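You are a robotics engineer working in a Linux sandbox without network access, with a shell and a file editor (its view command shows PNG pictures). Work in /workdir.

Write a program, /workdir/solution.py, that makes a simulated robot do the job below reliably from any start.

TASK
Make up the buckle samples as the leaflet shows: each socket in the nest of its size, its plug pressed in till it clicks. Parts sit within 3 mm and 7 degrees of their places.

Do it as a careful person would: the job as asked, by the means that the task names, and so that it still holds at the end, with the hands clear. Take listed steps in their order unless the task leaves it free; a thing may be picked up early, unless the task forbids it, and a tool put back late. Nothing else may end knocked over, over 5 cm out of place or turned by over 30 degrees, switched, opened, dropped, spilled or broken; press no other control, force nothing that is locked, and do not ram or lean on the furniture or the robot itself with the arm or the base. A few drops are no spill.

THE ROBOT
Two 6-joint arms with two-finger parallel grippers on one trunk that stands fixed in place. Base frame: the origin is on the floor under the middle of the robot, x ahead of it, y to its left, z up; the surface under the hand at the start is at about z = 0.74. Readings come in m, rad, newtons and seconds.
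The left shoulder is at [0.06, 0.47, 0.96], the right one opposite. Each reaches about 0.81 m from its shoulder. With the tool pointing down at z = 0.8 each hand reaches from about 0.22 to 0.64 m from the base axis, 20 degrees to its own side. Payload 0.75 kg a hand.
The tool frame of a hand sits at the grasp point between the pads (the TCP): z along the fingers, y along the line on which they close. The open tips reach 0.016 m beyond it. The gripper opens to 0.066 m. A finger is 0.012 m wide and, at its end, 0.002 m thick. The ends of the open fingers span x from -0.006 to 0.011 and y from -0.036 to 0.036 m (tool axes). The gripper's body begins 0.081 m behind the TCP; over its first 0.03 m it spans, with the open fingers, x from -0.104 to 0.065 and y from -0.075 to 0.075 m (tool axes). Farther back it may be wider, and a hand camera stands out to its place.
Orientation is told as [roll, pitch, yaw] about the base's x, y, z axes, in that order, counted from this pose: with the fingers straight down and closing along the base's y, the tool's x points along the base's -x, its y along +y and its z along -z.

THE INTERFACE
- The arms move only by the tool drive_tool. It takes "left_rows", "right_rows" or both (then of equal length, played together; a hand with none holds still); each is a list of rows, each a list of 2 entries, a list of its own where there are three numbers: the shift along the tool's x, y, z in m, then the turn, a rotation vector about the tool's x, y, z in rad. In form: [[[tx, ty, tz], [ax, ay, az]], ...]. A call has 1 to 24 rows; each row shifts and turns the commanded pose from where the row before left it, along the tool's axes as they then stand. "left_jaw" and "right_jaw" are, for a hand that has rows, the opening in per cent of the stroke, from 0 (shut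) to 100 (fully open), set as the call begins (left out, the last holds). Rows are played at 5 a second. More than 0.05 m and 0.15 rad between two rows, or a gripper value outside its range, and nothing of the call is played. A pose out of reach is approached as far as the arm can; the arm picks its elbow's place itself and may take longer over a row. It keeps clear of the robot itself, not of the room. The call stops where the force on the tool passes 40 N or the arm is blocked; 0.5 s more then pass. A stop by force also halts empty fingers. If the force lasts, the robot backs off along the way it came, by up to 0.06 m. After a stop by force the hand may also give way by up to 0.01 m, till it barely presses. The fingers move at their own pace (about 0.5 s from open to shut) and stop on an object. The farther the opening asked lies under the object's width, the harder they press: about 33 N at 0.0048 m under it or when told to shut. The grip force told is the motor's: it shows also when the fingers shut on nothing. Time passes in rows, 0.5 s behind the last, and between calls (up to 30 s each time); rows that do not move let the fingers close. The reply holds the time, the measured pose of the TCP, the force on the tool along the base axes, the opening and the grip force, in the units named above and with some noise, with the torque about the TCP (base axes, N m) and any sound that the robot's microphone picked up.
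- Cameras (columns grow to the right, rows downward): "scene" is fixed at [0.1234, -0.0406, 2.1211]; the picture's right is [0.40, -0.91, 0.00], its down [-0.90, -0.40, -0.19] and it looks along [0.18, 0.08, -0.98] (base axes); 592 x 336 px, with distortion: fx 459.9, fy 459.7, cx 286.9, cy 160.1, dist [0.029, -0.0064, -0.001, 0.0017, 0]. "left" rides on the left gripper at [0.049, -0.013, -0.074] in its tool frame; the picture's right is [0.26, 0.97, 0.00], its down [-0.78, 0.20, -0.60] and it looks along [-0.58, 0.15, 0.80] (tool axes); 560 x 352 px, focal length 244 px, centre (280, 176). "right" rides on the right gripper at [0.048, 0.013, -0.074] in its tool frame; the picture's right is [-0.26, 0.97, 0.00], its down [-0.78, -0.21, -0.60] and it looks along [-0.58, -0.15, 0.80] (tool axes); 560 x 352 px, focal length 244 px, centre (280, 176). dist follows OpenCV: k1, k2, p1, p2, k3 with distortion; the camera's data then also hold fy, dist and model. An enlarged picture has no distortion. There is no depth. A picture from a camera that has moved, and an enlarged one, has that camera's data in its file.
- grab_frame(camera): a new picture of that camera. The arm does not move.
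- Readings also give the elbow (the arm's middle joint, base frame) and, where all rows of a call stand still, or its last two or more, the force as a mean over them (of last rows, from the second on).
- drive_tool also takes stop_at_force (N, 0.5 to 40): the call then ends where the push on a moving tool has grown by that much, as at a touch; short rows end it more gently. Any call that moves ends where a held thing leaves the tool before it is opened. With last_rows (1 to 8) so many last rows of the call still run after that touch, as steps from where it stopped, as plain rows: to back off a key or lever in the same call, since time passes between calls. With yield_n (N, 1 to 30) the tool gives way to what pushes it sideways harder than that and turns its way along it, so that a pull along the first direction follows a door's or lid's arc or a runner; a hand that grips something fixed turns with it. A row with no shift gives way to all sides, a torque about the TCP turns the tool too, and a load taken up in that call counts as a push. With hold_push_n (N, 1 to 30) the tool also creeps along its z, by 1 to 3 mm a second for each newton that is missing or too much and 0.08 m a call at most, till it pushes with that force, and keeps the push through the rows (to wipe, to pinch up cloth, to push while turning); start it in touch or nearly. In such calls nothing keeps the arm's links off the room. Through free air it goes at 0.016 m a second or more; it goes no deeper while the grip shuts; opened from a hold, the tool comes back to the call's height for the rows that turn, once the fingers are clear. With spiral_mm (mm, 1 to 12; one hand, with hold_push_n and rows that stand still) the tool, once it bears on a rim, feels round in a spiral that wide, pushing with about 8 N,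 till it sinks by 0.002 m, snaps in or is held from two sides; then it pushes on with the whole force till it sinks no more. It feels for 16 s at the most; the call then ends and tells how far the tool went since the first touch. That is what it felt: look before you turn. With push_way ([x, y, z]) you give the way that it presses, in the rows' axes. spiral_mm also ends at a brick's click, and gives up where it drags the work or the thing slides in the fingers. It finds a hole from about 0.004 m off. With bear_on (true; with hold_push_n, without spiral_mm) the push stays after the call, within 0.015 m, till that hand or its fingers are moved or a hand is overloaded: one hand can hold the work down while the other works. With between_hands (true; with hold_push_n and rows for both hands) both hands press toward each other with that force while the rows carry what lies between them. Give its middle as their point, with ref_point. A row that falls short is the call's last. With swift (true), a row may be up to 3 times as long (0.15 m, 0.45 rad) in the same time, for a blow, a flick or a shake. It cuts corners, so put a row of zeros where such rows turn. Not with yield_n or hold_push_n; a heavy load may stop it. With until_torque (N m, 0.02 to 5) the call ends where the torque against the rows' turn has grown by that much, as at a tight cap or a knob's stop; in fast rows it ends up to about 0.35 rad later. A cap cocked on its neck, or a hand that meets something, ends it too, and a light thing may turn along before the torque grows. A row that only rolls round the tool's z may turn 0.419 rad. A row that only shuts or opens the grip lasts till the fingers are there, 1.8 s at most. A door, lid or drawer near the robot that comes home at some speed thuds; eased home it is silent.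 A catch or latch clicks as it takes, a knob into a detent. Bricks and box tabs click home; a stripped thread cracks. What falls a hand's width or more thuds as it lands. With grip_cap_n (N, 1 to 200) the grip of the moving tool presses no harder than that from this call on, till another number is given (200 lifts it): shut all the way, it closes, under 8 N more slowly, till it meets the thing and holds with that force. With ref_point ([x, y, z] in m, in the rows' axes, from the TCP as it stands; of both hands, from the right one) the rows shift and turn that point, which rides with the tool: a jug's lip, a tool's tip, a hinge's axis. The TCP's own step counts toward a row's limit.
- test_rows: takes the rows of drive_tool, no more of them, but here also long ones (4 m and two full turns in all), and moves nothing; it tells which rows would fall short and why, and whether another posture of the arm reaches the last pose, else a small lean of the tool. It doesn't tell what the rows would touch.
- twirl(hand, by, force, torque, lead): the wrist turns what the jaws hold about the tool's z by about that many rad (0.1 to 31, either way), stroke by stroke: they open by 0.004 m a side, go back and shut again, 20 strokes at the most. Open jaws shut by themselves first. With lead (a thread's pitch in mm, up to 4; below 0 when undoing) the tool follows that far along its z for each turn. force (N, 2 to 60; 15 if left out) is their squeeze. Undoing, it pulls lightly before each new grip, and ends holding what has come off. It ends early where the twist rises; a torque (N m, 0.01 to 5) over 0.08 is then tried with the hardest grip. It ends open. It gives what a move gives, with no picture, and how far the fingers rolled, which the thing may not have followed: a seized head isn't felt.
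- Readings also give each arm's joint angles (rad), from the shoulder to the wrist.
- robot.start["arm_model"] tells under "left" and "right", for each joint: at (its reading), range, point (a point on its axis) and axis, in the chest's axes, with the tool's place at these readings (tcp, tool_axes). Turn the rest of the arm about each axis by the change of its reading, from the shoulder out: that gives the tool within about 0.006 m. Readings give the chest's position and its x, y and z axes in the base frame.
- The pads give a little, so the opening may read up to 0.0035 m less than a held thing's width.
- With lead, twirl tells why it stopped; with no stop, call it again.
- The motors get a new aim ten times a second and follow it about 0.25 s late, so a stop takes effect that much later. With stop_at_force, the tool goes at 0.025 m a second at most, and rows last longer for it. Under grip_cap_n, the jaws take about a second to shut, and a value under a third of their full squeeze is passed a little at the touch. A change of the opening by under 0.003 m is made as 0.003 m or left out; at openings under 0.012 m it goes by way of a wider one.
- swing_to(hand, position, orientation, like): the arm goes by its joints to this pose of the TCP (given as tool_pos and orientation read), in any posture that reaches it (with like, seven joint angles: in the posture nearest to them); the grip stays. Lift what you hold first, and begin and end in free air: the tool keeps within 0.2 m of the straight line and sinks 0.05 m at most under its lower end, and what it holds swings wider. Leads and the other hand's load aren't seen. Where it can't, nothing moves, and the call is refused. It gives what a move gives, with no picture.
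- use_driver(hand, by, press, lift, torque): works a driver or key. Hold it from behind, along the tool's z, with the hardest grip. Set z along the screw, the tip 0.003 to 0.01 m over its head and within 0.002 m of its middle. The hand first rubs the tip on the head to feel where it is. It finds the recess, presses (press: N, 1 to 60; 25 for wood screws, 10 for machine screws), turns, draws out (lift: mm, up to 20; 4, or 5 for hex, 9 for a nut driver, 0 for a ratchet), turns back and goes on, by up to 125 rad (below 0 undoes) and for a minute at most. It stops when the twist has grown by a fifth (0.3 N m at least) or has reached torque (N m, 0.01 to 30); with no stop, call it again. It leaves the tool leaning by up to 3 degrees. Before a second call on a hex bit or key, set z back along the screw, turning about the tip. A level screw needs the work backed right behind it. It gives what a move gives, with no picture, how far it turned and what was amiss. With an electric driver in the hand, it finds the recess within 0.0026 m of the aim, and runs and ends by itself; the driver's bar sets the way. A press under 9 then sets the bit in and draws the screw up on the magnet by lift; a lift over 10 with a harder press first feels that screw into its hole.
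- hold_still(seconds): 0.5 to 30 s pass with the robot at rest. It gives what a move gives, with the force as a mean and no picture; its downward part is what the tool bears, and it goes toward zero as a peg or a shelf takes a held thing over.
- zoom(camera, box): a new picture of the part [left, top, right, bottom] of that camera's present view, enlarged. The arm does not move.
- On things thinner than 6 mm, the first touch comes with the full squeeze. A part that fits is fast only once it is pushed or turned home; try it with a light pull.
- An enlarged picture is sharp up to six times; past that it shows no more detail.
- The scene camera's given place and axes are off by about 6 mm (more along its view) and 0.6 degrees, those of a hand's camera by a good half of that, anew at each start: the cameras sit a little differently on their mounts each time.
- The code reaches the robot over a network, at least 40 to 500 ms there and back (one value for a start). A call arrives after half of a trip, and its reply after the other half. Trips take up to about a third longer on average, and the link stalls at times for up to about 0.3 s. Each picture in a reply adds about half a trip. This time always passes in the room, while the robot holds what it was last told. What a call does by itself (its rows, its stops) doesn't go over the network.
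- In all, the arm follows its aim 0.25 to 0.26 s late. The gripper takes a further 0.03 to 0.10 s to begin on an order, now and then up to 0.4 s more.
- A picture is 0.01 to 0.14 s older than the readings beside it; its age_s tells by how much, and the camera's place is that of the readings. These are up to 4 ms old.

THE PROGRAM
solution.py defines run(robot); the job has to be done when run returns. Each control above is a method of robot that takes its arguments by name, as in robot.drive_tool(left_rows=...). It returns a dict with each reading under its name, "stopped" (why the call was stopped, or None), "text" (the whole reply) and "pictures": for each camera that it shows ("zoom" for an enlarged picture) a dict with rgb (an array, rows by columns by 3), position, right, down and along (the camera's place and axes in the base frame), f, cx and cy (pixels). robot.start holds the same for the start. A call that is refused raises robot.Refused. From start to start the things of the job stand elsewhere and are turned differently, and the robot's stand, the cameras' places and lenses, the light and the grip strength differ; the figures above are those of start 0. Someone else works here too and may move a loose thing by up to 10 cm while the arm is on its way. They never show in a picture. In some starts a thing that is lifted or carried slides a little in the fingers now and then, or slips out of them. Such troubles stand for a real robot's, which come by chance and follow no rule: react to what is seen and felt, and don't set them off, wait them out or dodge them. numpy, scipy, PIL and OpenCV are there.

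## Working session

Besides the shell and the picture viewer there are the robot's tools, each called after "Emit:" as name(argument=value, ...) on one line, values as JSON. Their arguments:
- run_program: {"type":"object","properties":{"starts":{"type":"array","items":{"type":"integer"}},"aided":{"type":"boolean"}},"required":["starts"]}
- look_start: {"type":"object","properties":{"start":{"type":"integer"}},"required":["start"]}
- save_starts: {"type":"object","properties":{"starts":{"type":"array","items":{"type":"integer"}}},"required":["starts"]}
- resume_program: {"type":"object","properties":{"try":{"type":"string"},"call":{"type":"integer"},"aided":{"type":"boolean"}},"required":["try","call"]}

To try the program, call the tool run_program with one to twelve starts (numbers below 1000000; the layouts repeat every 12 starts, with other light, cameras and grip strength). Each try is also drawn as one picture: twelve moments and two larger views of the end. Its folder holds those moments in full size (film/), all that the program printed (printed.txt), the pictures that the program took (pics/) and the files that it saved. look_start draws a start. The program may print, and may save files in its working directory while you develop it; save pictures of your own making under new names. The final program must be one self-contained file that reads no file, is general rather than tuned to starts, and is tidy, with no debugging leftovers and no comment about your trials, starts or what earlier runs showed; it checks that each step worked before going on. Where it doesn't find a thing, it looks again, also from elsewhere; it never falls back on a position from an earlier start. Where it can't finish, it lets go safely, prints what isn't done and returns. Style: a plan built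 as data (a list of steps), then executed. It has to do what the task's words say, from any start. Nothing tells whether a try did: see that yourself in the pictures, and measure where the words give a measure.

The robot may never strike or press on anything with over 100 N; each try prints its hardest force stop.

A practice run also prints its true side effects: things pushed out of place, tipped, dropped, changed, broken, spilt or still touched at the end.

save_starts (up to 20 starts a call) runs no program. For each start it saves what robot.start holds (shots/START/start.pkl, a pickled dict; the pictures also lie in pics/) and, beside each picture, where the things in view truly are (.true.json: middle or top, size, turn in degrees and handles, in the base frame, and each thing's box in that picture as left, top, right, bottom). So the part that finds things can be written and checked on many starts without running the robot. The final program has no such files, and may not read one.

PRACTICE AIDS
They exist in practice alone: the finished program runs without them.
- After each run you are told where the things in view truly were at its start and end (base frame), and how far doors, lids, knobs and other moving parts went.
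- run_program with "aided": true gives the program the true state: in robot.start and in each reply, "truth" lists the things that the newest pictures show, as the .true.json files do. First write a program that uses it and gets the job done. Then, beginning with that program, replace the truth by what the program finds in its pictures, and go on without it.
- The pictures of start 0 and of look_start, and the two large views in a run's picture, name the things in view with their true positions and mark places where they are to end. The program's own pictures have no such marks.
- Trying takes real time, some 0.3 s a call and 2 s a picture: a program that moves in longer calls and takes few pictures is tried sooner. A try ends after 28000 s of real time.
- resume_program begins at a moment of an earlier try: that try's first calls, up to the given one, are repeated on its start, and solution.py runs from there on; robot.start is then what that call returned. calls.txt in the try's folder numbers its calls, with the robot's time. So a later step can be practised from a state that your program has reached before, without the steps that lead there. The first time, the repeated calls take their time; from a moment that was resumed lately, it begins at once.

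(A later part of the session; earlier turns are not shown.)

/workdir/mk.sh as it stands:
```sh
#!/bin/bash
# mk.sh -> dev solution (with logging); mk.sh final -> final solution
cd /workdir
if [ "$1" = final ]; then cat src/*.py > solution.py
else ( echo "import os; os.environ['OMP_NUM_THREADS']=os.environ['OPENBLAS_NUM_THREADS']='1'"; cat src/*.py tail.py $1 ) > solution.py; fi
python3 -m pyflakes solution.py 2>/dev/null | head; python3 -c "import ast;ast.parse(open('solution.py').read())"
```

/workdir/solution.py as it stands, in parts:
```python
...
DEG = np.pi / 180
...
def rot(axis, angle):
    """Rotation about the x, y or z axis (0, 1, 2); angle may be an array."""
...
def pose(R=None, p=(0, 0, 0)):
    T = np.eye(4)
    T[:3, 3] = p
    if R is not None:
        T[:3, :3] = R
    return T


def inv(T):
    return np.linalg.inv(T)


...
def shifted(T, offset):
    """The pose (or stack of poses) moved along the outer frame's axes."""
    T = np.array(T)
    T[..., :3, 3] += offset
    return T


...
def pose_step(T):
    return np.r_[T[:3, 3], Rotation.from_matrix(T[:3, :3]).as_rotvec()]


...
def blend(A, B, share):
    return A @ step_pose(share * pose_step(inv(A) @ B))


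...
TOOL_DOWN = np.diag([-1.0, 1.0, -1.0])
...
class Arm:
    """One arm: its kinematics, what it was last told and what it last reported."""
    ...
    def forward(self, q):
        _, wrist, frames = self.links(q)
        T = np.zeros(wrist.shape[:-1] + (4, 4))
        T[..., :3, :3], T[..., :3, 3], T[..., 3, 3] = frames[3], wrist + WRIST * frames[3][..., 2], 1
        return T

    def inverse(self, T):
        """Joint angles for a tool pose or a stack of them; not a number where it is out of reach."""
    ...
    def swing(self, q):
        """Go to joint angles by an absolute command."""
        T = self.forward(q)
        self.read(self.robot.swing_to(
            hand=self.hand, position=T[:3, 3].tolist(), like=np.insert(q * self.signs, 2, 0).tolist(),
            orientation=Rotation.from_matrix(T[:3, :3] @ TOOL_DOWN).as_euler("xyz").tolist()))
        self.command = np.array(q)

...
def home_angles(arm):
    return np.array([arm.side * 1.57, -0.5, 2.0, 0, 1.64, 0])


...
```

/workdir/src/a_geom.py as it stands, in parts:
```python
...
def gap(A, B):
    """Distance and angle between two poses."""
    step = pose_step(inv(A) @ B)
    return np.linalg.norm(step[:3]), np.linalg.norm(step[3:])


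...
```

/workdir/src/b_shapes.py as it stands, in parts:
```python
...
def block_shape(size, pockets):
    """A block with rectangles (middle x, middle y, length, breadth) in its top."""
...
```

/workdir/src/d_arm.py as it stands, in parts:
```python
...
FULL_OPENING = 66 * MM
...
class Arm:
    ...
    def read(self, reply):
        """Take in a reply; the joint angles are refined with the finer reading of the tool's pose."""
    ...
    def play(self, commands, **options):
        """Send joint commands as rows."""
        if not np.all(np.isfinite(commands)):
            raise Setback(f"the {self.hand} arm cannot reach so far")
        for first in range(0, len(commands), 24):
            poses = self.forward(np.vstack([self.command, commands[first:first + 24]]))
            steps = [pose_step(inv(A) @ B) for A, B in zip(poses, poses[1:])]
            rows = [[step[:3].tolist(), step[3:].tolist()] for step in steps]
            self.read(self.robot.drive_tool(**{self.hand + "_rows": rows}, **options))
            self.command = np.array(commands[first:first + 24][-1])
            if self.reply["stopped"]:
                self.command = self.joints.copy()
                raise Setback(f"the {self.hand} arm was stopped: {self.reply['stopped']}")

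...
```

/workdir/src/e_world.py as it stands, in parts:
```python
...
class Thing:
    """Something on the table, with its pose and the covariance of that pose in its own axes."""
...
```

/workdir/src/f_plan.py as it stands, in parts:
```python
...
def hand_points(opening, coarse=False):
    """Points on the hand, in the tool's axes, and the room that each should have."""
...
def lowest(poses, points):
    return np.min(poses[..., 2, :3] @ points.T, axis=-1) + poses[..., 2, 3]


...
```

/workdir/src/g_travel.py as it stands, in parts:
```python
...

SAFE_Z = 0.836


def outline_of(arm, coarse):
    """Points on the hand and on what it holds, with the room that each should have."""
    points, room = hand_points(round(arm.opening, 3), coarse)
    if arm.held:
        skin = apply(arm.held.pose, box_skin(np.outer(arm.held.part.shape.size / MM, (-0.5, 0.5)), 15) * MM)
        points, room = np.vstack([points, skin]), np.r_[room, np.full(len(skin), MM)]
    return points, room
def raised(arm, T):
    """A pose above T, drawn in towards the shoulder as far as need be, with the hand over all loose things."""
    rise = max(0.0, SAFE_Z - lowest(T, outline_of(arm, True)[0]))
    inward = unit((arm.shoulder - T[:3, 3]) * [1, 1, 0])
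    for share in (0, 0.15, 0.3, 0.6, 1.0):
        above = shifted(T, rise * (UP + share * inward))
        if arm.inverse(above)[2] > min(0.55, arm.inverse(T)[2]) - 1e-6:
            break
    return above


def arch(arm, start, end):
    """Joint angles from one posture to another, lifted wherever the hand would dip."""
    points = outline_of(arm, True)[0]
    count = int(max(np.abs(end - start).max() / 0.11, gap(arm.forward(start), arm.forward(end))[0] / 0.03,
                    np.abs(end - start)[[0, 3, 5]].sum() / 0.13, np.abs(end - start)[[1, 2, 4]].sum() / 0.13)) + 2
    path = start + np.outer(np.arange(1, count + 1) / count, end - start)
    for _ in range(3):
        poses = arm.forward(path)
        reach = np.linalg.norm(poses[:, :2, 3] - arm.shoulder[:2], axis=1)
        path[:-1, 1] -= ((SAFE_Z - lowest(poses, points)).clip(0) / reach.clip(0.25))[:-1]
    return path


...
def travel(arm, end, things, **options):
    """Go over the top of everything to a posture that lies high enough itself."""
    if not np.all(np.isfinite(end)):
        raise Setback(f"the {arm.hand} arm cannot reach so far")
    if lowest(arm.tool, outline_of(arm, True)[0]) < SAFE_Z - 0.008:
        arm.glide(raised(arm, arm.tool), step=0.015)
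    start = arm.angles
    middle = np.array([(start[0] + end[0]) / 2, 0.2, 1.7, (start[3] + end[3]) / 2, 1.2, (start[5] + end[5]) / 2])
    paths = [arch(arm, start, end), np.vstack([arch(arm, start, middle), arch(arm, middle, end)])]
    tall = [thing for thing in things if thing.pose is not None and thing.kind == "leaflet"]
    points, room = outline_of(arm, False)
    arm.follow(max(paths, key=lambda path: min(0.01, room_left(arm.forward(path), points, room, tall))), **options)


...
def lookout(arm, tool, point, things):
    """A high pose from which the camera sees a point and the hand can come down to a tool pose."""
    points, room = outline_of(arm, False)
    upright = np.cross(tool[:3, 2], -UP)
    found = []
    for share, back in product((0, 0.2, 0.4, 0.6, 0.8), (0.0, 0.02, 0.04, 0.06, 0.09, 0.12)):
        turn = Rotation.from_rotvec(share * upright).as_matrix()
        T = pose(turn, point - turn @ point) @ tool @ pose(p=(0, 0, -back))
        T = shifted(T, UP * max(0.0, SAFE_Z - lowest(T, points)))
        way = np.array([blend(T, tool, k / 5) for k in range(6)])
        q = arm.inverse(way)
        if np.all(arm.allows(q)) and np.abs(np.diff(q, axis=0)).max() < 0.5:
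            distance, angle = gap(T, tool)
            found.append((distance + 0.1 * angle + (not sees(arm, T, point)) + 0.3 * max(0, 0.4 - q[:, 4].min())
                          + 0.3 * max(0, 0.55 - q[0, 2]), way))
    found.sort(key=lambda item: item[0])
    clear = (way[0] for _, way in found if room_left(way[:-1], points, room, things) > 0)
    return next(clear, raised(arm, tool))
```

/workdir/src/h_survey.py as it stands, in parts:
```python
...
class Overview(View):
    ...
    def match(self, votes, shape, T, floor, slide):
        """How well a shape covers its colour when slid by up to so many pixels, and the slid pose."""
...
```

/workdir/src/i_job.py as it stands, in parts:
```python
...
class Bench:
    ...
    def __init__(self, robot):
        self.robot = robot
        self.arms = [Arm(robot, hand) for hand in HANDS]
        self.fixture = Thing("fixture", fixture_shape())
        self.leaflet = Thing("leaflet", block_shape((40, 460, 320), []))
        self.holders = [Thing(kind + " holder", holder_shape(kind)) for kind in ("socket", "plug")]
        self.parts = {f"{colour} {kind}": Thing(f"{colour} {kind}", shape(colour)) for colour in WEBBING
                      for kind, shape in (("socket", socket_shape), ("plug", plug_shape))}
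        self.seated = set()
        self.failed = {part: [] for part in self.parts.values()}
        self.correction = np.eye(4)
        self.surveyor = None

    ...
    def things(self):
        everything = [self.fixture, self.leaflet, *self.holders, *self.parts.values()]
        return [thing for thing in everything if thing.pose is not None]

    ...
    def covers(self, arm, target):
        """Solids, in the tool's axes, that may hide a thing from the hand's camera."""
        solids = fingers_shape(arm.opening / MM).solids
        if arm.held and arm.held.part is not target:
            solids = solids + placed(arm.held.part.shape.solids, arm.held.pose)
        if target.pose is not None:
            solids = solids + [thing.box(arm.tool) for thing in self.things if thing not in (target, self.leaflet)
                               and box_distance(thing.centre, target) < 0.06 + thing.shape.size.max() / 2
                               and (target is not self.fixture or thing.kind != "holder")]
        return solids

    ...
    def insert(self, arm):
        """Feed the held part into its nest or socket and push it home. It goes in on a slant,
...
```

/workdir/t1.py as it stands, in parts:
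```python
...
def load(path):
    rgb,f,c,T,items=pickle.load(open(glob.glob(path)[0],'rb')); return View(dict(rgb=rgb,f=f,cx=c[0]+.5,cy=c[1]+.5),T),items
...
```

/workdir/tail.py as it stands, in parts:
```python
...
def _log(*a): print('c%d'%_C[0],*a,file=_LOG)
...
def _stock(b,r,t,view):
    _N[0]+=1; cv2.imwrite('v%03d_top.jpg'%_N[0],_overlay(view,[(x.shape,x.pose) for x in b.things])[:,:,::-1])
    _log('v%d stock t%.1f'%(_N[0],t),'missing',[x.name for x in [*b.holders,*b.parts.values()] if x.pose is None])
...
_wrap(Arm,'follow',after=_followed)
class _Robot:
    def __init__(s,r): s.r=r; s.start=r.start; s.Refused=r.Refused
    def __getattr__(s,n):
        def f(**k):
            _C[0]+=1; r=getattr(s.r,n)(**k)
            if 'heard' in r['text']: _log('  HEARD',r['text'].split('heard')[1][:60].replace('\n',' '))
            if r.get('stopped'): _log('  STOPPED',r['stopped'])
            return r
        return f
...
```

Emit:
run_program(starts=[1,4,5,9], aided=true)

```text
start 1: the program ran to its end; ended at 372 s after 244 calls; force stops 0; side effects: none; picture: runs/021_start1/film.png
truly, at the start (base frame, m): white buckle socket middle [0.572, 0.309, 0.76], turned 37.0 degrees; red buckle socket middle [0.651, -0.044, 0.761], turned -126.0 degrees; blue buckle socket middle [0.417, 0.047, 0.762], turned 42.0 degrees; green buckle socket middle [0.371, 0.083, 0.764], turned -86.0 degrees; black buckle socket middle [0.632, 0.269, 0.766], turned 72.0 degrees; white buckle plug middle [0.396, -0.315, 0.745], turned 134.0 degrees; red buckle plug middle [0.477, -0.071, 0.746], turned -5.0 degrees; blue buckle plug middle [0.677, -0.281, 0.778], turned -86.0 degrees; green buckle plug middle [0.533, -0.29, 0.777], turned -86.0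 degrees; black buckle plug middle [0.629, -0.284, 0.774], turned -86.0 degrees; socket holder middle [0.551, 0.195, 0.748], turned -90.0 degrees; plug holder middle [0.581, -0.287, 0.758], turned -86.0 degrees
truly, at the end (base frame, m): white buckle socket middle [0.542, 0.081, 0.77], turned 90.0 degrees; red buckle socket middle [0.651, -0.044, 0.761], turned -126.0 degrees; blue buckle socket middle [0.417, 0.047, 0.762], turned 42.0 degrees; green buckle socket middle [0.371, 0.083, 0.764], turned -86.0 degrees; black buckle socket middle [0.632, 0.269, 0.766], turned 72.0 degrees; white buckle plug middle [0.26, 0.166, 0.745], turned -11.0 degrees; red buckle plug middle [0.477, -0.071, 0.746], turned -5.0 degrees; blue buckle plug middle [0.677, -0.281, 0.778], turned -86.0 degrees; green buckle plug middle [0.533, -0.29, 0.777], turned -86.0 degrees; black buckle plug middle [0.629, -0.284, 0.774], turned -86.0 degrees
Done: finding the fixture.
Done: calibrating the arms.
Done: the white socket into the 20 mm nest.
Setback at the white plug into its socket: the white plug is no longer where it was.
Setback at the white plug into its socket: the left hand did not get round the white plug.
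Setback at the white plug into its socket: the left hand did not get round the white plug.
Setback at the white plug into its socket: the left hand did not get round the white plug.
Setback at the white plug into its socket: the left hand did not get round the white plug.
Setback at the white plug into its socket: the left hand did not get round the white plug.
Not done: the white plug into its socket; the red socket into the 25 mm nest; the red plug into its socket; the blue socket into the 32 mm nest; the blue plug into its socket; the green socket into the 38 mm nest; the green plug into its socket; the black socket into the 50 mm nest; the black plug into its socket; clearing the hands.

start 4: the program ran to its end; ended at 817 s after 525 calls; force stops 0; side effects: none; picture: runs/021_start4/film.png
truly, at the start (base frame, m): white buckle socket middle [0.609, 0.066, 0.76], turned -110.0 degrees; red buckle socket middle [0.377, 0.191, 0.761], turned -99.0 degrees; blue buckle socket middle [0.51, 0.368, 0.762], turned -158.0 degrees; green buckle socket middle [0.617, -0.029, 0.764], turned -41.0 degrees; black buckle socket middle [0.472, -0.004, 0.766], turned 112.0 degrees; white buckle plug middle [0.483, -0.101, 0.745], turned 175.0 degrees; red buckle plug middle [0.463, -0.361, 0.746], turned -88.0 degrees; blue buckle plug middle [0.589, -0.244, 0.778], turned -77.0 degrees; green buckle plug middle [0.449, -0.277, 0.777], turned -77.0 degrees; black buckle plug middle [0.542, -0.255, 0.774], turned -77.0 degrees; socket holder middle [0.551, 0.245, 0.748], turned -90.0 degrees; plug holder middle [0.495, -0.266, 0.758], turned -77.0 degrees
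truly, at the end (base frame, m): white buckle socket middle [0.542, 0.131, 0.77], turned -90.0 degrees; red buckle socket middle [0.542, 0.08, 0.771], turned 89.0 degrees; blue buckle socket middle [0.542, 0.022, 0.772], turned -90.0 degrees; green buckle socket middle [0.542, -0.043, 0.774], turned -90.0 degrees; black buckle socket middle [0.542, -0.116, 0.776], turned 90.0 degrees; white buckle plug middle [0.542, 0.131, 0.79], turned 90.0 degrees; red buckle plug middle [0.542, 0.08, 0.791], turned -91.0 degrees; blue buckle plug middle [0.542, 0.022, 0.792], turned -90.0 degrees; green buckle plug middle [0.542, -0.043, 0.793], turned 90.0 degrees; black buckle plug middle [0.542, -0.116, 0.796], turned -90.0 degrees
Done: finding the fixture.
Done: calibrating the arms.
Done: the white socket into the 20 mm nest.
Done: the white plug into its socket.
Done: the red socket into the 25 mm nest.
Done: the red plug into its socket.
Done: the blue socket into the 32 mm nest.
Done: the blue plug into its socket.
Done: the green socket into the 38 mm nest.
Done: the green plug into its socket.
Done: the black socket into the 50 mm nest.
Done: the black plug into its socket.
Done: clearing the hands.

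start 5: the program ran to its end; ended at 280 s after 190 calls; force stops 0; side effects: none; picture: runs/021_start5/film.png
truly, at the start (base frame, m): white buckle socket middle [0.445, -0.025, 0.76], turned 40.0 degrees; red buckle socket middle [0.638, 0.006, 0.761], turned -44.0 degrees; blue buckle socket middle [0.344, 0.075, 0.762], turned 176.0 degrees; green buckle socket middle [0.613, 0.089, 0.764], turned 107.0 degrees; black buckle socket middle [0.287, 0.212, 0.766], turned -26.0 degrees; white buckle plug middle [0.49, -0.271, 0.745], turned 85.0 degrees; red buckle plug middle [0.422, 0.106, 0.746], turned 121.0 degrees; blue buckle plug middle [0.66, -0.174, 0.778], turned -90.0 degrees; green buckle plug middle [0.516, -0.174, 0.777], turned -90.0 degrees; black buckle plug middle [0.612, -0.174, 0.774], turned -90.0 degrees; plug holder middle [0.564, -0.174, 0.758], turned -90.0 degrees; socket holder middle [0.551, 0.295, 0.748], turned -90.0 degrees
truly, at the end (base frame, m): white buckle socket middle [0.542, 0.181, 0.77], turned 90.0 degrees; red buckle socket middle [0.199, -0.068, 0.757], turned -14.0 degrees; blue buckle socket middle [0.344, 0.075, 0.762], turned 176.0 degrees; green buckle socket middle [0.613, 0.089, 0.764], turned 107.0 degrees; black buckle socket middle [0.287, 0.212, 0.766], turned -26.0 degrees; white buckle plug middle [0.542, 0.181, 0.79], turned 90.0 degrees; red buckle plug middle [0.422, 0.106, 0.746], turned 121.0 degrees; blue buckle plug middle [0.66, -0.174, 0.778], turned -90.0 degrees; green buckle plug middle [0.516, -0.174, 0.777], turned -90.0 degrees; black buckle plug middle [0.612, -0.174, 0.774], turned -90.0 degrees; plug holder middle [0.564, -0.174, 0.758], turned -90.0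 degrees
Done: finding the fixture.
Done: calibrating the arms.
Done: the white socket into the 20 mm nest.
Done: the white plug into its socket.
Setback at the red socket into the 25 mm nest: row 1 steps farther than a row can; nothing moved.
Setback at the red socket into the 25 mm nest: row 1 steps farther than a row can; nothing moved.
Setback at the red socket into the 25 mm nest: row 1 steps farther than a row can; nothing moved.
Setback at the red socket into the 25 mm nest: row 1 steps farther than a row can; nothing moved.
Setback at the red socket into the 25 mm nest: row 1 steps farther than a row can; nothing moved.
Setback at the red socket into the 25 mm nest: row 1 steps farther than a row can; nothing moved.
Not done: the red socket into the 25 mm nest; the red plug into its socket; the blue socket into the 32 mm nest; the blue plug into its socket; the green socket into the 38 mm nest; the green plug into its socket; the black socket into the 50 mm nest; the black plug into its socket; clearing the hands.

start 9: the program ran to its end; ended at 1085 s after 618 calls; force stops 0; side effects: none; picture: runs/021_start9/film.png
truly, at the start (base frame, m): white buckle socket middle [0.476, 0.266, 0.76], turned 179.0 degrees; red buckle socket middle [0.597, 0.3, 0.761], turned 127.0 degrees; blue buckle socket middle [0.358, 0.261, 0.762], turned 176.0 degrees; green buckle socket middle [0.408, 0.143, 0.764], turned -155.0 degrees; black buckle socket middle [0.593, 0.098, 0.766], turned -87.0 degrees; white buckle plug middle [0.45, -0.174, 0.745], turned -60.0 degrees; red buckle plug middle [0.432, -0.094, 0.746], turned -103.0 degrees; blue buckle plug middle [0.641, -0.369, 0.778], turned -119.0 degrees; green buckle plug middle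 [0.515, -0.3, 0.777], turned -119.0 degrees; black buckle plug middle [0.599, -0.346, 0.774], turned -119.0 degrees; socket holder middle [0.551, 0.195, 0.748], turned -90.0 degrees; plug holder middle [0.557, -0.323, 0.758], turned -119.0 degrees
truly, at the end (base frame, m): white buckle socket middle [0.542, 0.081, 0.77], turned -90.0 degrees; red buckle socket middle [0.542, 0.03, 0.771], turned 90.0 degrees; blue buckle socket middle [0.542, -0.028, 0.772], turned -90.0 degrees; green buckle socket middle [0.542, -0.093, 0.774], turned -90.0 degrees; black buckle socket middle [0.542, -0.166, 0.776], turned -90.0 degrees; white buckle plug middle [0.542, 0.081, 0.79], turned 90.0 degrees; red buckle plug middle [0.542, 0.03, 0.791], turned 90.0 degrees; blue buckle plug middle [0.542, -0.028, 0.792], turned -90.0 degrees; green buckle plug middle [0.542, -0.093, 0.793], turned -90.0 degrees; black buckle plug middle [0.542, -0.166, 0.796], turned -90.0 degrees
Done: finding the fixture.
Done: calibrating the arms.
Done: the white socket into the 20 mm nest.
Setback at the white plug into its socket: the left hand did not get round the white plug.
Done: the white plug into its socket.
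Done: the red socket into the 25 mm nest.
Setback at the red plug into its socket: the red plug is no longer where it was.
Done: the red plug into its socket.
Done: the blue socket into the 32 mm nest.
Done: the blue plug into its socket.
Done: the green socket into the 38 mm nest.
Done: the green plug into its socket.
Done: the black socket into the 50 mm nest.
Done: the black plug into its socket.
Done: clearing the hands.
```

```bash
cd /workdir && cut -c1-170 runs/021_start1/log.txt | head -130
```

```text
c10 v1 stock t4.2 missing []
c13    v2 calibrate_mount search fingers 0.97 87 [0.7 -2.6 -7.1 | 0.0 -0.0 -0.1]
c14    v3 see search fixture 0.59 1429 [-1.9 9.5 1.4 | 0.9 0.1 3.0]
c16    v4 see search fixture 0.71 1051 [6.1 -3.3 2.1 | -0.6 -0.4 -1.0]
c18    v5 see search fixture 0.76 1533 [-2.3 2.8 -0.7 | -0.0 0.1 0.4]
c22    v6 calibrate_mount search fingers 0.99 101 [3.6 -2.9 3.6 | 0.2 -0.0 -0.2]
c23    v7 see search fixture 0.61 604 [5.4 -11.7 -1.6 | 1.0 -0.9 4.5]
c25    v8 see search fixture 0.84 893 [6.3 4.3 -4.1 | -0.7 -0.2 -1.3]
c27    v9 see search fixture 0.57 486 [-0.7 0.0 0.6 | -0.0 0.0 -0.0]
c29 offsets [[3.0, -2.0, 3.0, -10.0, -38.0, 38.0], [1.0, 2.0, -1.0, 15.0, -38.0, 58.0]] [ 0.5403 -0.0486  0.751 ]
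c29 -- seat white socket real 35 cpu 7
c37 v10 stock t4.8 missing []
c37 PICK white socket left E skew0 op+12 [15 lo q 0.74 1.39 -0.22 0.81 0.80] [15 lo q 1.06 0.72 0.19 1.17 -0.79] c0.1 t0.1 at [0.579 0.309 0.76 ] up 2
c37 -- take real 49 cpu 13
c39    v11 see search white socket 0.80 327 [0.3 -1.3 -1.2 | 0.1 -0.3 -1.7]
c41    v12 see search white socket 0.81 332 [0.2 -0.2 0.2 | 0.0 -0.1 -0.0]
c42   home_in True [0.4 0.9 0.2 | -0.0 -0.1 0.1]
c43   home_in True [0.5 0.1 0.8 | 0.1 -0.0 0.1]
c44   jaws 0.0 -> 29.3, 33 N
c46    v13 see_held search white socket 0.72 290 [-0.0 0.2 0.5 | -0.0 -0.2 0.1]
c46 -- insert real 57 cpu 14
c50    v14 see_held fit white socket 0.73 289 [-0.0 0.0 -0.1 | -0.1 0.1 0.1]
c51    v15 see search fixture 0.90 267 [0.8 -0.6 0.4 | -0.1 0.0 -0.2]
c53    v16 see_held fit white socket 0.72 289 [0.0 -0.0 -0.1 | 0.2 0.1 0.0]
c54    v17 see search fixture 0.81 283 [0.1 0.2 -0.6 | -0.2 0.2 0.1]
c55   home_in True [-0.4 0.0 -0.3 | 0.1 0.1 -0.1]
c56   forced [-2.  0. -3.] miss [ 0.7 -0.6 -7.9] read [2.8, 0.3, 4.8] 
c57   forced [-0. -0. -4.] miss [  0.5  -0.4 -12.7] read [-2.0, 0.7, 7.0] 
c58   forced [ -0.  -0. -10.] miss [  0.2  -0.8 -12.9] read [6.0, -6.1, 14.9] 
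c59 -- let_go real 73 cpu 14
c60   jaws 37.3 -> 37.3, 0 N
c61 -- confirm real 75 cpu 14
c62    v18 see search fixture 0.75 309 [0.2 -0.0 -0.7 | -0.2 0.2 0.0]
c63    v19 see search white socket 0.69 224 [-0.3 -0.8 -1.2 | 0.5 -0.2 0.0]
c63 -- seat white plug real 76 cpu 15
c75 v20 stock t4.6 missing []
c75 PICK white plug right E skew0 op+12 [5 hi q 0.56 1.85 -0.04 0.81 -0.30] fetch c4.1 t0.8 at [ 0.404 -0.312  0.745] up 1
c75 -- take real 92 cpu 21
c77    v21 see search white plug 0.77 485 [-0.1 -1.1 -0.7 | -0.0 -0.3 -0.0]
c79    v22 see search white plug 0.02 478 [0.1 -0.1 -0.5 | 0.0 -0.0 0.0]
c79 !! take Setback the white plug is no longer where it was
c79 !! seat Setback the white plug is no longer where it was
c79 -- recover real 97 cpu 21
c79 -- let_go real 97 cpu 21
c80   jaws 50.0 -> 50.0, 0 N
c81 -- seat white plug real 98 cpu 21
c92 v23 stock t4.6 missing []
c92 PICK white plug right E skew0 op+12 [25 lo q 0.69 1.67 -0.23 1.17 2.75] fetch c4.8 t0.7 at [ 0.42  -0.409  0.745] up 1
c92 -- take real 111 cpu 27
c95    v24 see search white plug 0.80 472 [-0.1 0.3 -1.7 | -0.3 -0.3 0.1]
c97    v25 see search white plug 0.79 461 [-0.4 0.4 0.4 | -0.1 -0.1 0.0]
c98   home_in True [0.6 0.5 -0.4 | -0.1 0.2 0.2]
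c99   home_in True [0.3 -0.1 0.1 | 0.1 0.1 0.1]
c100   jaws 0.0 -> 28.8, 33 N
c102    v26 see_held search white plug 0.63 389 [-0.1 -0.3 -0.1 | 0.3 0.1 -0.2]
c102    v27 see_held search white plug 0.62 390 [-0.0 -0.4 -0.2 | 0.3 0.1 -0.2]
c102 -- set_down real 122 cpu 28
c107    v28 see_held fit white plug 0.70 391 [0.1 -0.0 0.1 | -0.1 -0.1 0.3]
c109 -- let_go real 132 cpu 29
c110   jaws 42.8 -> 42.8, 0 N
c123 v29 stock t4.3 missing []
c123 PICK white plug left E skew0 op+12 [40 hi q 0.86 1.45 0.35 1.46 0.41] [50 lo q 0.84 1.35 1.19 0.68 -1.75] c0.9 t0.1 at [0.268 0.166 0.745] up 1
c123 -- take real 146 cpu 34
c125    v30 see search white plug 0.80 468 [-1.3 -1.0 0.2 | -0.3 -0.6 -0.0]
c127    v31 see search white plug 0.79 478 [-0.1 -0.0 -0.1 | -0.5 0.1 0.0]
c131   home_in False [14.0 -10.0 -20.2 | 2.0 3.3 1.2]
c135   home_in False [35.5 -21.1 -20.6 | 5.7 8.2 2.6]
c135 !! take Setback the left hand did not get round the white plug
c135 !! seat Setback the left hand did not get round the white plug
c135 -- recover real 157 cpu 35
c135 -- let_go real 157 cpu 35
c136   jaws 50.0 -> 50.0, 0 N
c137 -- seat white plug real 158 cpu 35
c148 v32 stock t4.0 missing []
c148 PICK white plug left E skew0 op+12 [40 hi q 0.86 1.45 0.35 1.46 0.41] [50 lo q 0.84 1.35 1.19 0.68 -1.75] c1.9 t0.2 at [0.268 0.166 0.745] up 1
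c148 -- take real 171 cpu 39
c150    v33 see search white plug 0.81 468 [-1.2 -0.5 -0.5 | -0.2 -0.6 -0.0]
c152    v34 see search white plug 0.81 460 [-0.1 0.0 0.5 | -0.4 -0.0 0.1]
c156   home_in False [16.9 -12.5 -18.8 | 2.7 4.4 1.4]
c160   home_in False [38.7 -25.1 -17.6 | 6.5 9.2 2.9]
c160 !! take Setback the left hand did not get round the white plug
c160 !! seat Setback the left hand did not get round the white plug
c160 -- recover real 179 cpu 40
c160 -- let_go real 179 cpu 40
c161   jaws 50.0 -> 50.0, 0 N
c162 -- seat white plug real 181 cpu 40
c173 v35 stock t4.1 missing []
c173 PICK white plug left E skew0 op+12 [50 lo q 0.96 1.32 0.40 1.65 -2.74] [40 hi q 0.84 1.26 0.82 0.71 1.75] c2.7 t0.3 at [0.268 0.166 0.745] up 1
c173 -- take real 192 cpu 45
c176    v36 see search white plug 0.77 437 [-2.5 0.5 -0.8 | -0.1 -0.1 -0.1]
c178    v37 see search white plug 0.74 400 [0.7 0.0 0.1 | 0.1 0.1 -0.1]
c182   home_in False [-27.3 13.8 -23.2 | -3.6 -4.9 1.6]
c186   home_in False [-46.7 28.2 -20.5 | -7.4 -10.6 3.8]
c186 !! take Setback the left hand did not get round the white plug
c186 !! seat Setback the left hand did not get round the white plug
c186 -- recover real 201 cpu 46
c186 -- let_go real 201 cpu 46
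c187   jaws 50.0 -> 50.0, 0 N
c188 -- seat white plug real 202 cpu 46
c200 v38 stock t4.3 missing []
c200 PICK white plug left E skew0 op+12 [35 hi q 0.80 1.52 0.33 1.36 0.42] [55 lo q 0.85 1.39 1.37 0.71 -1.93] c3.4 t0.5 at [0.268 0.166 0.745] up 1
c200 -- take real 213 cpu 51
c202    v39 see search white plug 0.78 470 [-1.3 -0.8 -1.2 | -0.2 -0.6 -0.1]
c204    v40 see search white plug 0.80 461 [0.1 0.2 0.7 | -0.4 -0.1 0.1]
c208   home_in False [9.2 -8.9 -14.7 | 1.9 2.8 0.9]
c212   home_in False [29.3 -24.3 -15.5 | 5.7 7.5 2.4]
c212 !! take Setback the left hand did not get round the white plug
c212 !! seat Setback the left hand did not get round the white plug
c212 -- recover real 221 cpu 51
c212 -- let_go real 221 cpu 51
c213   jaws 50.0 -> 50.0, 0 N
c214 -- seat white plug real 222 cpu 51
c225 v41 stock t4.0 missing []
c225 PICK white plug left E skew0 op+12 [50 lo q 0.96 1.32 0.40 1.65 -2.74] [40 hi q 0.84 1.26 0.82 0.71 1.75] c4.2 t0.4 at [0.268 0.166 0.745] up 1
c225 -- take real 233 cpu 57
c228    v42 see search white plug 0.77 437 [-2.5 0.6 -1.2 | -0.1 -0.1 -0.1]
c230    v43 see search white plug 0.74 398 [0.5 -0.3 0.3 | 0.2 -0.0 -0.1]
c234   home_in False [-27.3 14.0 -23.1 | -3.5 -4.9 1.7]
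c238   home_in False [-46.8 26.8 -18.9 | -7.2 -10.3 4.0]
c238 !! take Setback the left hand did not get round the white plug
c238 !! seat Setback the left hand did not get round the white plug
c238 -- recover real 242 cpu 57
c238 -- let_go real 242 cpu 57
c239   jaws 50.0 -> 50.0, 0 N
c244 END real 245 cpu 57
```

```bash
cd /workdir && cut -c1-170 runs/021_start5/log.txt | tail -60; tail -1 runs/021_start4/log.txt runs/021_start9/log.txt
```

```text
c136   HEARD : snap
c136   forced [ -0.  -0. -15.] miss [  0.2  -1.6 -25.8] read [-5.0, 2.3, 18.7] CLICK
c137 -- let_go real 150 cpu 32
c138   jaws 36.7 -> 36.8, 0 N
c139 -- confirm real 151 cpu 32
c140    v36 see search fixture 0.86 316 [-0.2 -0.4 -0.3 | -0.1 0.0 -0.0]
c141    v37 see search white plug 0.93 228 [-0.1 -0.4 -0.1 | -0.3 -0.1 -0.1]
c141 -- seat red socket real 153 cpu 32
c152 v38 stock t4.4 missing []
c152 PICK red socket left F skew0 op+12 [45 lo q 1.13 0.80 -0.18 0.44 0.24] fetch c5.8 t0.2 at [0.637 0.012 0.761] up 2
c152 -- take real 165 cpu 37
c155    v39 see search red socket 0.90 291 [-1.7 -0.7 -0.4 | -0.0 0.1 -0.2]
c157    v40 see search red socket 0.87 313 [-0.5 -0.2 0.7 | -0.1 0.4 0.1]
c158   home_in True [1.0 -0.8 0.9 | 0.4 0.4 -0.5]
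c160   home_in True [0.2 0.9 0.7 | 0.1 0.1 -0.0]
c161   jaws 0.0 -> 9.9, 33 N
c163    v41 see_held search red socket 0.83 286 [0.1 0.2 0.7 | 0.2 -1.0 0.0]
c163 -- set_down real 176 cpu 38
c168    v42 see_held fit red socket 0.13 286 [-0.1 -0.2 -0.1 | -0.1 0.5 0.0]
c168    v43 see_held search red socket 0.32 189 [-0.6 0.1 -3.0 | 0.7 -4.3 1.3]
c170 -- let_go real 186 cpu 39
c171   jaws 23.9 -> 24.1, 0 N
c172 !! let_go Refused row 1 steps farther than a row can; nothing moved
c172 !! set_down Refused row 1 steps farther than a row can; nothing moved
c172 !! seat Refused row 1 steps farther than a row can; nothing moved
c172 -- recover real 187 cpu 39
c172 -- let_go real 187 cpu 39
c173   jaws 32.1 -> 31.9, 0 N
c174 !! let_go Refused row 1 steps farther than a row can; nothing moved
c174 -- seat red socket real 187 cpu 39
c175 !! seat Refused row 1 steps farther than a row can; nothing moved
c175 -- recover real 187 cpu 39
c175 -- let_go real 187 cpu 39
c176   jaws 39.9 -> 40.0, 0 N
c177 !! let_go Refused row 1 steps farther than a row can; nothing moved
c177 -- seat red socket real 188 cpu 39
c178 !! seat Refused row 1 steps farther than a row can; nothing moved
c178 -- recover real 188 cpu 39
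c178 -- let_go real 188 cpu 39
c179   jaws 48.0 -> 48.1, 0 N
c180 !! let_go Refused row 1 steps farther than a row can; nothing moved
c180 -- seat red socket real 188 cpu 39
c181 !! seat Refused row 1 steps farther than a row can; nothing moved
c181 -- recover real 189 cpu 39
c181 -- let_go real 189 cpu 39
c182   jaws 56.1 -> 56.0, 0 N
c183 !! let_go Refused row 1 steps farther than a row can; nothing moved
c183 -- seat red socket real 189 cpu 39
c184 !! seat Refused row 1 steps farther than a row can; nothing moved
c184 -- recover real 189 cpu 39
c184 -- let_go real 189 cpu 39
c185   jaws 64.0 -> 64.1, 0 N
c186 !! let_go Refused row 1 steps farther than a row can; nothing moved
c186 -- seat red socket real 189 cpu 39
c187 !! seat Refused row 1 steps farther than a row can; nothing moved
c187 -- recover real 190 cpu 39
c187 -- let_go real 190 cpu 39
c188   jaws 72.1 -> 64.1, 0 N
c189 !! let_go Refused row 1 steps farther than a row can; nothing moved
c190 END real 190 cpu 39tail: option used in invalid context -- 1
```

```bash
cd /workdir && ls runs/021_start1 | grep -v '^v' ; sed -n 126,136p runs/021_start1/calls.txt | cut -c1-300; echo; sed -n 162,173p runs/021_start5/calls.txt | cut -c1-300; for s in 4 9; do tail -n 1 runs/021_start$s/log.txt; done
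```

```text
calls.txt
film
film.png
log.txt
pics
printed.txt
solution.py
126 204.2 s drive_tool
127 204.3 s zoom
128 206.2 s drive_tool
129 207.3 s drive_tool
130 208.5 s drive_tool
131 209.7 s drive_tool
132 211.3 s drive_tool
133 212.5 s drive_tool
134 213.7 s drive_tool
135 215.1 s drive_tool
136 216.5 s drive_tool

162 251.3 s drive_tool
163 251.4 s zoom
164 253.7 s drive_tool
165 259.1 s drive_tool
166 261.1 s drive_tool
167 263.2 s drive_tool
168 263.3 s zoom
169 264.4 s drive_tool
170 269.1 s drive_tool
171 271.1 s drive_tool
172 272.5 s drive_tool
173 274.0 s drive_tool
c525 END real 508 cpu 85
c618 END real 612 cpu 95
```

View /workdir/runs/021_start5/film.png

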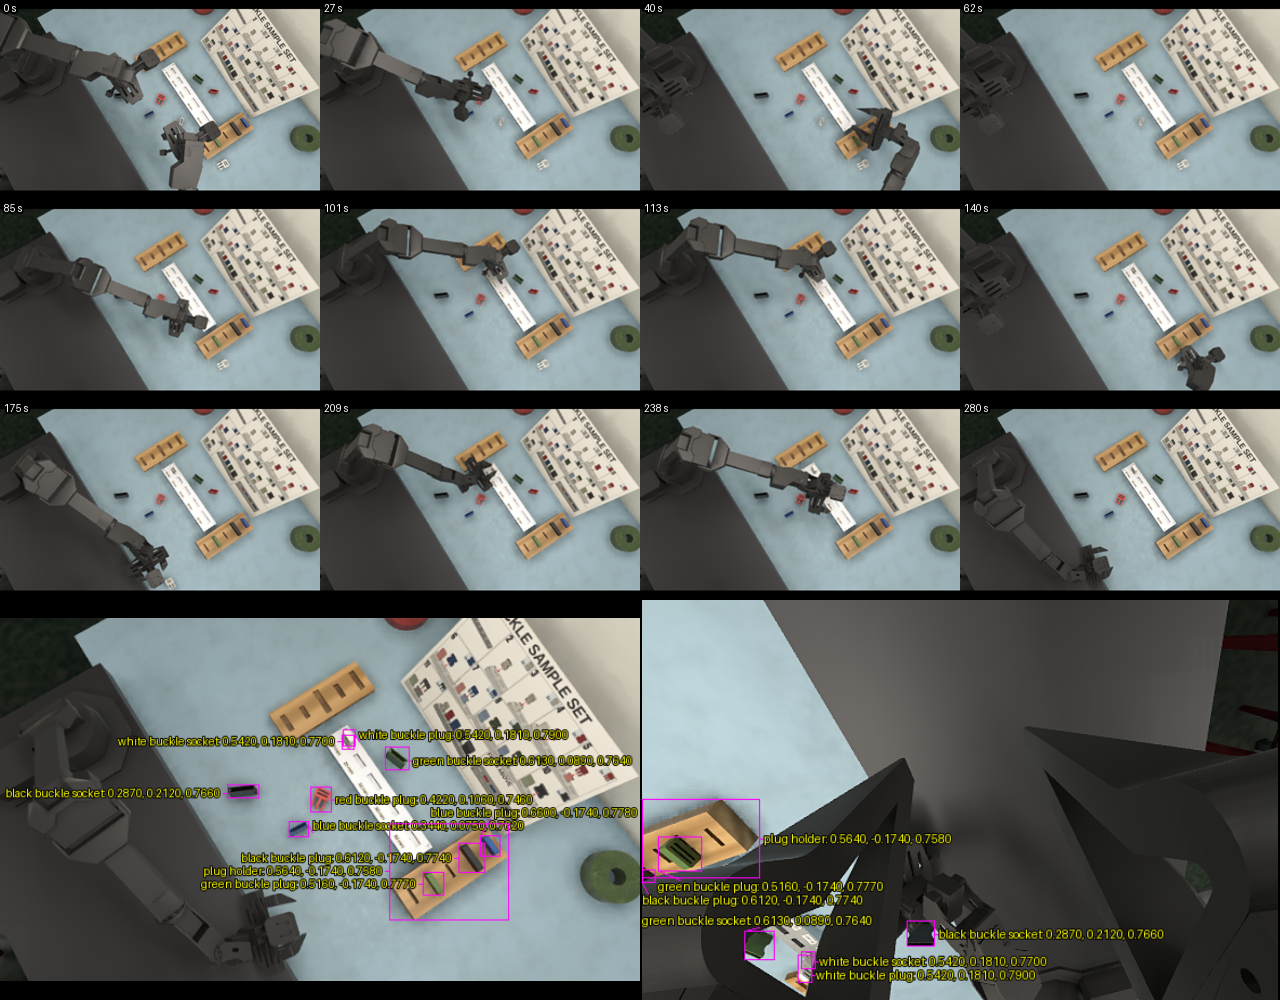

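```bash
cd /workdir && cat > e12.py <<'E'

def run(robot):
    arm=Arm(robot,'left'); other=Arm(robot,'right')
    other.swing(home_angles(other))
    out=[]
    def rows_to(A,B,n):
        ps=[blend(A,B,k/n) for k in range(n+1)]
        return [[s[:3].tolist(),s[3:].tolist()] for s in (pose_step(inv(a)@b) for a,b in zip(ps,ps[1:]))]
    first=True
    for z,lean,az,yaw in [(0.76,0,0,0),(0.76,0,0,90),(0.76,0,0,180),(0.76,0,0,-90),(0.80,0,0,90),(0.84,0,0,90),(0.88,0,0,90),(0.92,0,0,90),(0.76,30,0,0),(0.76,30,0,90),(0.76,45,0,90),(0.76,45,-45,90)]:
        R=rot(2,az*DEG)@rot(1,-lean*DEG)@rot(2,yaw*DEG)@TOOL_DOWN
        A=pose(R,(0.42,0.2,z)); B=pose(R,(0.12,0.2,z))
        q=arm.inverse(A)
        try:
            arm.swing(arm.inverse(shifted(A,(0,0,0.93-z))))
            T=arm.forward(arm.command)
            rows=rows_to(T,A,1)+rows_to(A,B,20)
            r=robot.test_rows(left_rows=rows)
            print(z,lean,az,yaw,r['text'][:330].replace('\n',' '))
        except Exception as e: print(z,lean,az,yaw,'ERR',e)
E
cat src/*.py e12.py > solution.py
```

```text
(no output)
```

Emit:
run_program(starts=[1], aided=true)

```text
start 1: the program ran to its end; ended at 29 s after 25 calls; force stops 0; side effects: none; picture: runs/022_start1/film.png
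truly, at the start (base frame, m): white buckle socket middle [0.572, 0.309, 0.76], turned 37.0 degrees; red buckle socket middle [0.651, -0.044, 0.761], turned -126.0 degrees; blue buckle socket middle [0.417, 0.047, 0.762], turned 42.0 degrees; green buckle socket middle [0.371, 0.083, 0.764], turned -86.0 degrees; black buckle socket middle [0.632, 0.269, 0.766], turned 72.0 degrees; white buckle plug middle [0.396, -0.315, 0.745], turned 134.0 degrees; red buckle plug middle [0.477, -0.071, 0.746], turned -5.0 degrees; blue buckle plug middle [0.677, -0.281, 0.778], turned -86.0 degrees; green buckle plug middle [0.533, -0.29, 0.777], turned -86.0 degrees; black buckle plug middle [0.629, -0.284, 0.774], turned -86.0 degrees; socket holder middle [0.551, 0.195, 0.748], turned -90.0 degrees; plug holder middle [0.581, -0.287, 0.758], turned -86.0 degrees
truly, at the end (base frame, m): white buckle socket middle [0.572, 0.309, 0.76], turned 37.0 degrees; red buckle socket middle [0.651, -0.044, 0.761], turned -126.0 degrees; blue buckle socket middle [0.417, 0.047, 0.762], turned 42.0 degrees; green buckle socket middle [0.371, 0.083, 0.764], turned -86.0 degrees; black buckle socket middle [0.632, 0.269, 0.766], turned 72.0 degrees; white buckle plug middle [0.396, -0.315, 0.745], turned 134.0 degrees; red buckle plug middle [0.477, -0.071, 0.746], turned -5.0 degrees; blue buckle plug middle [0.677, -0.281, 0.778], turned -86.0 degrees; green buckle plug middle [0.533, -0.29, 0.777], turned -86.0 degrees; black buckle plug middle [0.629, -0.284, 0.774], turned -86.0 degrees; socket holder middle [0.551, 0.195, 0.748], turned -90.0 degrees
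0.76 0 0 0 left hand would fall short: row 14, 15, 16, 17, 18, 19, 20, 21 (row 14: the arm would meet the robot's body; short by 0.013 m and 0.0 rad; no clear posture reaches the last pose from here)
0.76 0 0 90 left hand would fall short: row 13, 14, 15, 16, 17, 18, 19, 20, 21 (row 13: the arm would meet the robot's body; short by 0.014 m and 0.0 rad; no clear posture reaches the last pose from here)
0.76 0 0 180 left hand would fall short: row 16, 17, 18, 19, 20, 21 (row 16: the arm would meet the robot's body; short by 0.01 m and 0.0 rad; no clear posture reaches the last pose from here)
0.76 0 0 -90 left hand would fall short: row 13, 14, 15, 16, 17, 18, 19, 20, 21 (row 13: the arm would meet the robot's body; short by 0.014 m and 0.0 rad; no clear posture reaches the last pose from here)
0.8 0 0 90 left hand would fall short: row 14, 15, 16, 17, 18, 19, 20, 21 (row 14: the arm would meet the robot's body; short by 0.01 m and 0.0 rad; no clear posture reaches the last pose from here)
0.84 0 0 90 left hand would fall short: row 15, 16, 17, 18, 19, 20, 21 (row 15: the arm would meet the robot's body; short by 0.007 m and 0.0 rad; no clear posture reaches the last pose from here)
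0.88 0 0 90 every row is in reach
0.92 0 0 90 every row is in reach
0.76 30 0 0 left hand would fall short: row 11, 12, 13, 14, 15, 16, 17, 18, 19, 20, 21 (row 11: the arm would meet the robot's body; short by 0.005 m and 0.0 rad; no clear posture reaches the last pose from here)
0.76 30 0 90 left hand would fall short: row 1, 2, 3, 4, 5, 6, 7, 8, 9, 10, 11, 12, 13, 14, 15, 16, 17, 18, 19, 20, 21 (row 1: joint 6 at its end (1 is at the shoulder); short by 0.053 m and 0.0 rad; no clear posture reaches the last pose from here)
0.76 45 0 90 left hand would fall short: row 9, 10, 11, 12, 13, 14, 15, 16, 17, 18, 19, 20, 21 (row 9: the arm would meet the robot's body; short by 0.008 m and 0.0 rad; no clear posture reaches the last pose from here)
0.76 45 -45 90 left hand would fall short: row 7, 8, 9, 10, 11, 12, 13, 14, 15, 16, 17, 18, 19, 20, 21 (row 7: joint 4 at its end (1 is at the shoulder); short by 0.009 m and 0.017 rad; no clear posture reaches the last pose from here)
```

```bash
cd /workdir && python3 - <<'E'
import re
def sub(f,a,b,n=1):
    s=open(f).read(); assert a in s,(f,a); open(f,'w').write(s.replace(a,b) if n==0 else s.replace(a,b,n))
sub('src/g_travel.py','''SAFE_Z = 0.836
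''','''SAFE_Z = 0.836
TRUNK_FRONT, TRUNK_TOP = 0.195, 0.865


def dip(poses, points):
    """How far points riding on poses lie under the height at which they pass over everything."""
    x, z = (poses[..., k, :3] @ points.T + poses[..., k, 3:] for k in (0, 2))
    return np.max(np.interp(x, (TRUNK_FRONT, TRUNK_FRONT + 0.03), (TRUNK_TOP + 0.01, SAFE_Z)) - z, axis=-1).clip(0)
''')
sub('src/g_travel.py','rise = max(0.0, SAFE_Z - lowest(T, outline_of(arm, True)[0]))','rise = dip(T, outline_of(arm, True)[0])')
sub('src/g_travel.py','((SAFE_Z - lowest(poses, points)).clip(0) / reach.clip(0.25))','(dip(poses, points) / reach.clip(0.25))')
sub('src/g_travel.py','if lowest(arm.tool, outline_of(arm, True)[0]) < SAFE_Z - 0.008:','if dip(arm.tool, outline_of(arm, True)[0]) > 0.008:')
sub('src/g_travel.py','UP * max(0.0, SAFE_Z - lowest(T, points))','UP * dip(T, points)')
sub('src/i_job.py','''        self.holders = [''','''        self.trunk = Thing("trunk", block_shape((400, 1200, 300), []))
        self.trunk.pose = pose(p=(TRUNK_FRONT, 0, TRUNK_TOP) - self.trunk.shape.size * (0.5, 0, 0.5))
        self.holders = [''')
sub('src/i_job.py','everything = [self.fixture, self.leaflet,','everything = [self.fixture, self.leaflet, self.trunk,')
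sub('src/i_job.py','thing not in (target, self.leaflet)','thing not in (target, self.leaflet, self.trunk)')
sub('src/d_arm.py','''        for first in range(0, len(commands), 24):
''','''        distance, angle = gap(*self.forward([self.command, commands[0]]))
        commands = np.vstack([np.linspace(self.command, commands[0], int(max(distance / 0.04, angle / 0.13)) + 2)[1:-1], commands])
        for first in range(0, len(commands), 24):
''')
sub('tail.py','''            if r.get('stopped')''','''            _odd(n,r); _truth(r)
            if r.get('stopped')''')
sub('tail.py','class _Robot:','''_TR={}
def _truth(r):
    for t in r.get('truth') or []:
        n=t['name'].replace(' buckle',''); p=np.array(t.get('middle') or t.get('top')); a=t.get('turn_deg',t.get('turned',0))
        held=_B[0] and any(x.held and x.held.part.name==n for x in _B[0].arms)
        if n in _TR and not held and (np.linalg.norm(p-_TR[n][0])>0.0016 or abs((a-_TR[n][1]+180)%360-180)>4): _log('  TRUE',n,p.round(4),a)
        if not held: _TR[n]=(p,a)
def _odd(n,r):
    for l in r['text'].split('\\n'):
        if not re.match(r'(left_|right_|time_s|chest|heard)',l) and n!='zoom': _log('  TEXT',l[:260])
import re
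class _Robot:''')
sub('tail.py','for x in b.things]','for x in b.things if x is not b.trunk]')
E
./mk.sh; python3 -c "
import json;d=json.load(open('/workdir/shots/1/pics/000_scene.true.json'));print(d if isinstance(d,dict) and len(str(d))<600 else str(d)[:600])"; python3 - <<'E'
import sys; sys.path.insert(0,'/workdir')
from x import *
import types
rb=types.SimpleNamespace(start=pickle.load(open('shots/1/start.pkl','rb')))
arm=Arm(rb,'left'); T=arm.forward(home_angles(arm)); print(T.round(3), dip(T,hand_points(FULL_OPENING,True)[0])); print(rb.start['text'][:300])
E
```

```text
{'time_s': 0.0, 'things': [{'name': 'white buckle socket', 'centre': [0.572, 0.309, 0.76], 'size': [0.03, 0.011, 0.04], 'yaw': 37.0, 'tilt': 0, 'foot_top_z': [0.74, 0.78], 'box': [183, 107, 191, 121]}, {'name': 'red buckle socket', 'centre': [0.651, -0.044, 0.761], 'size': [0.035, 0.011, 0.042], 'yaw': -126.0, 'tilt': 0, 'foot_top_z': [0.74, 0.782], 'box': [304, 123, 315, 138]}, {'name': 'blue buckle socket', 'centre': [0.417, 0.047, 0.762], 'size': [0.042, 0.012, 0.045], 'yaw': 42.0, 'tilt': 0, 'foot_top_z': [0.74, 0.785], 'box': [245, 185, 255, 203]}, {'name': 'green buckle socket', 'centre'
[[-0.001  1.     0.     0.06 ]
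 [ 1.     0.001 -0.002  0.262]
 [-0.002  0.    -1.     1.073]
 [ 0.     0.     0.     1.   ]] 0.0
time_s: 0.0
left_tool_pos: [0.3661, 0.2011, 1.0059]
left_orientation: [0.015, 0.016, -0.003]
left_ft_force: [-0.5, 0.4, -0.1]
left_wrist_torque: [-0.04, 0.0, 0.0]
left_grip_width: 0.066
left_grasp_force: 0.2
left_joint angles: [0.721, 0.187, 0.0, 1.511, 0.0, 1.466, 0.717]
left_elbow: [0.1459, 0.3939
```

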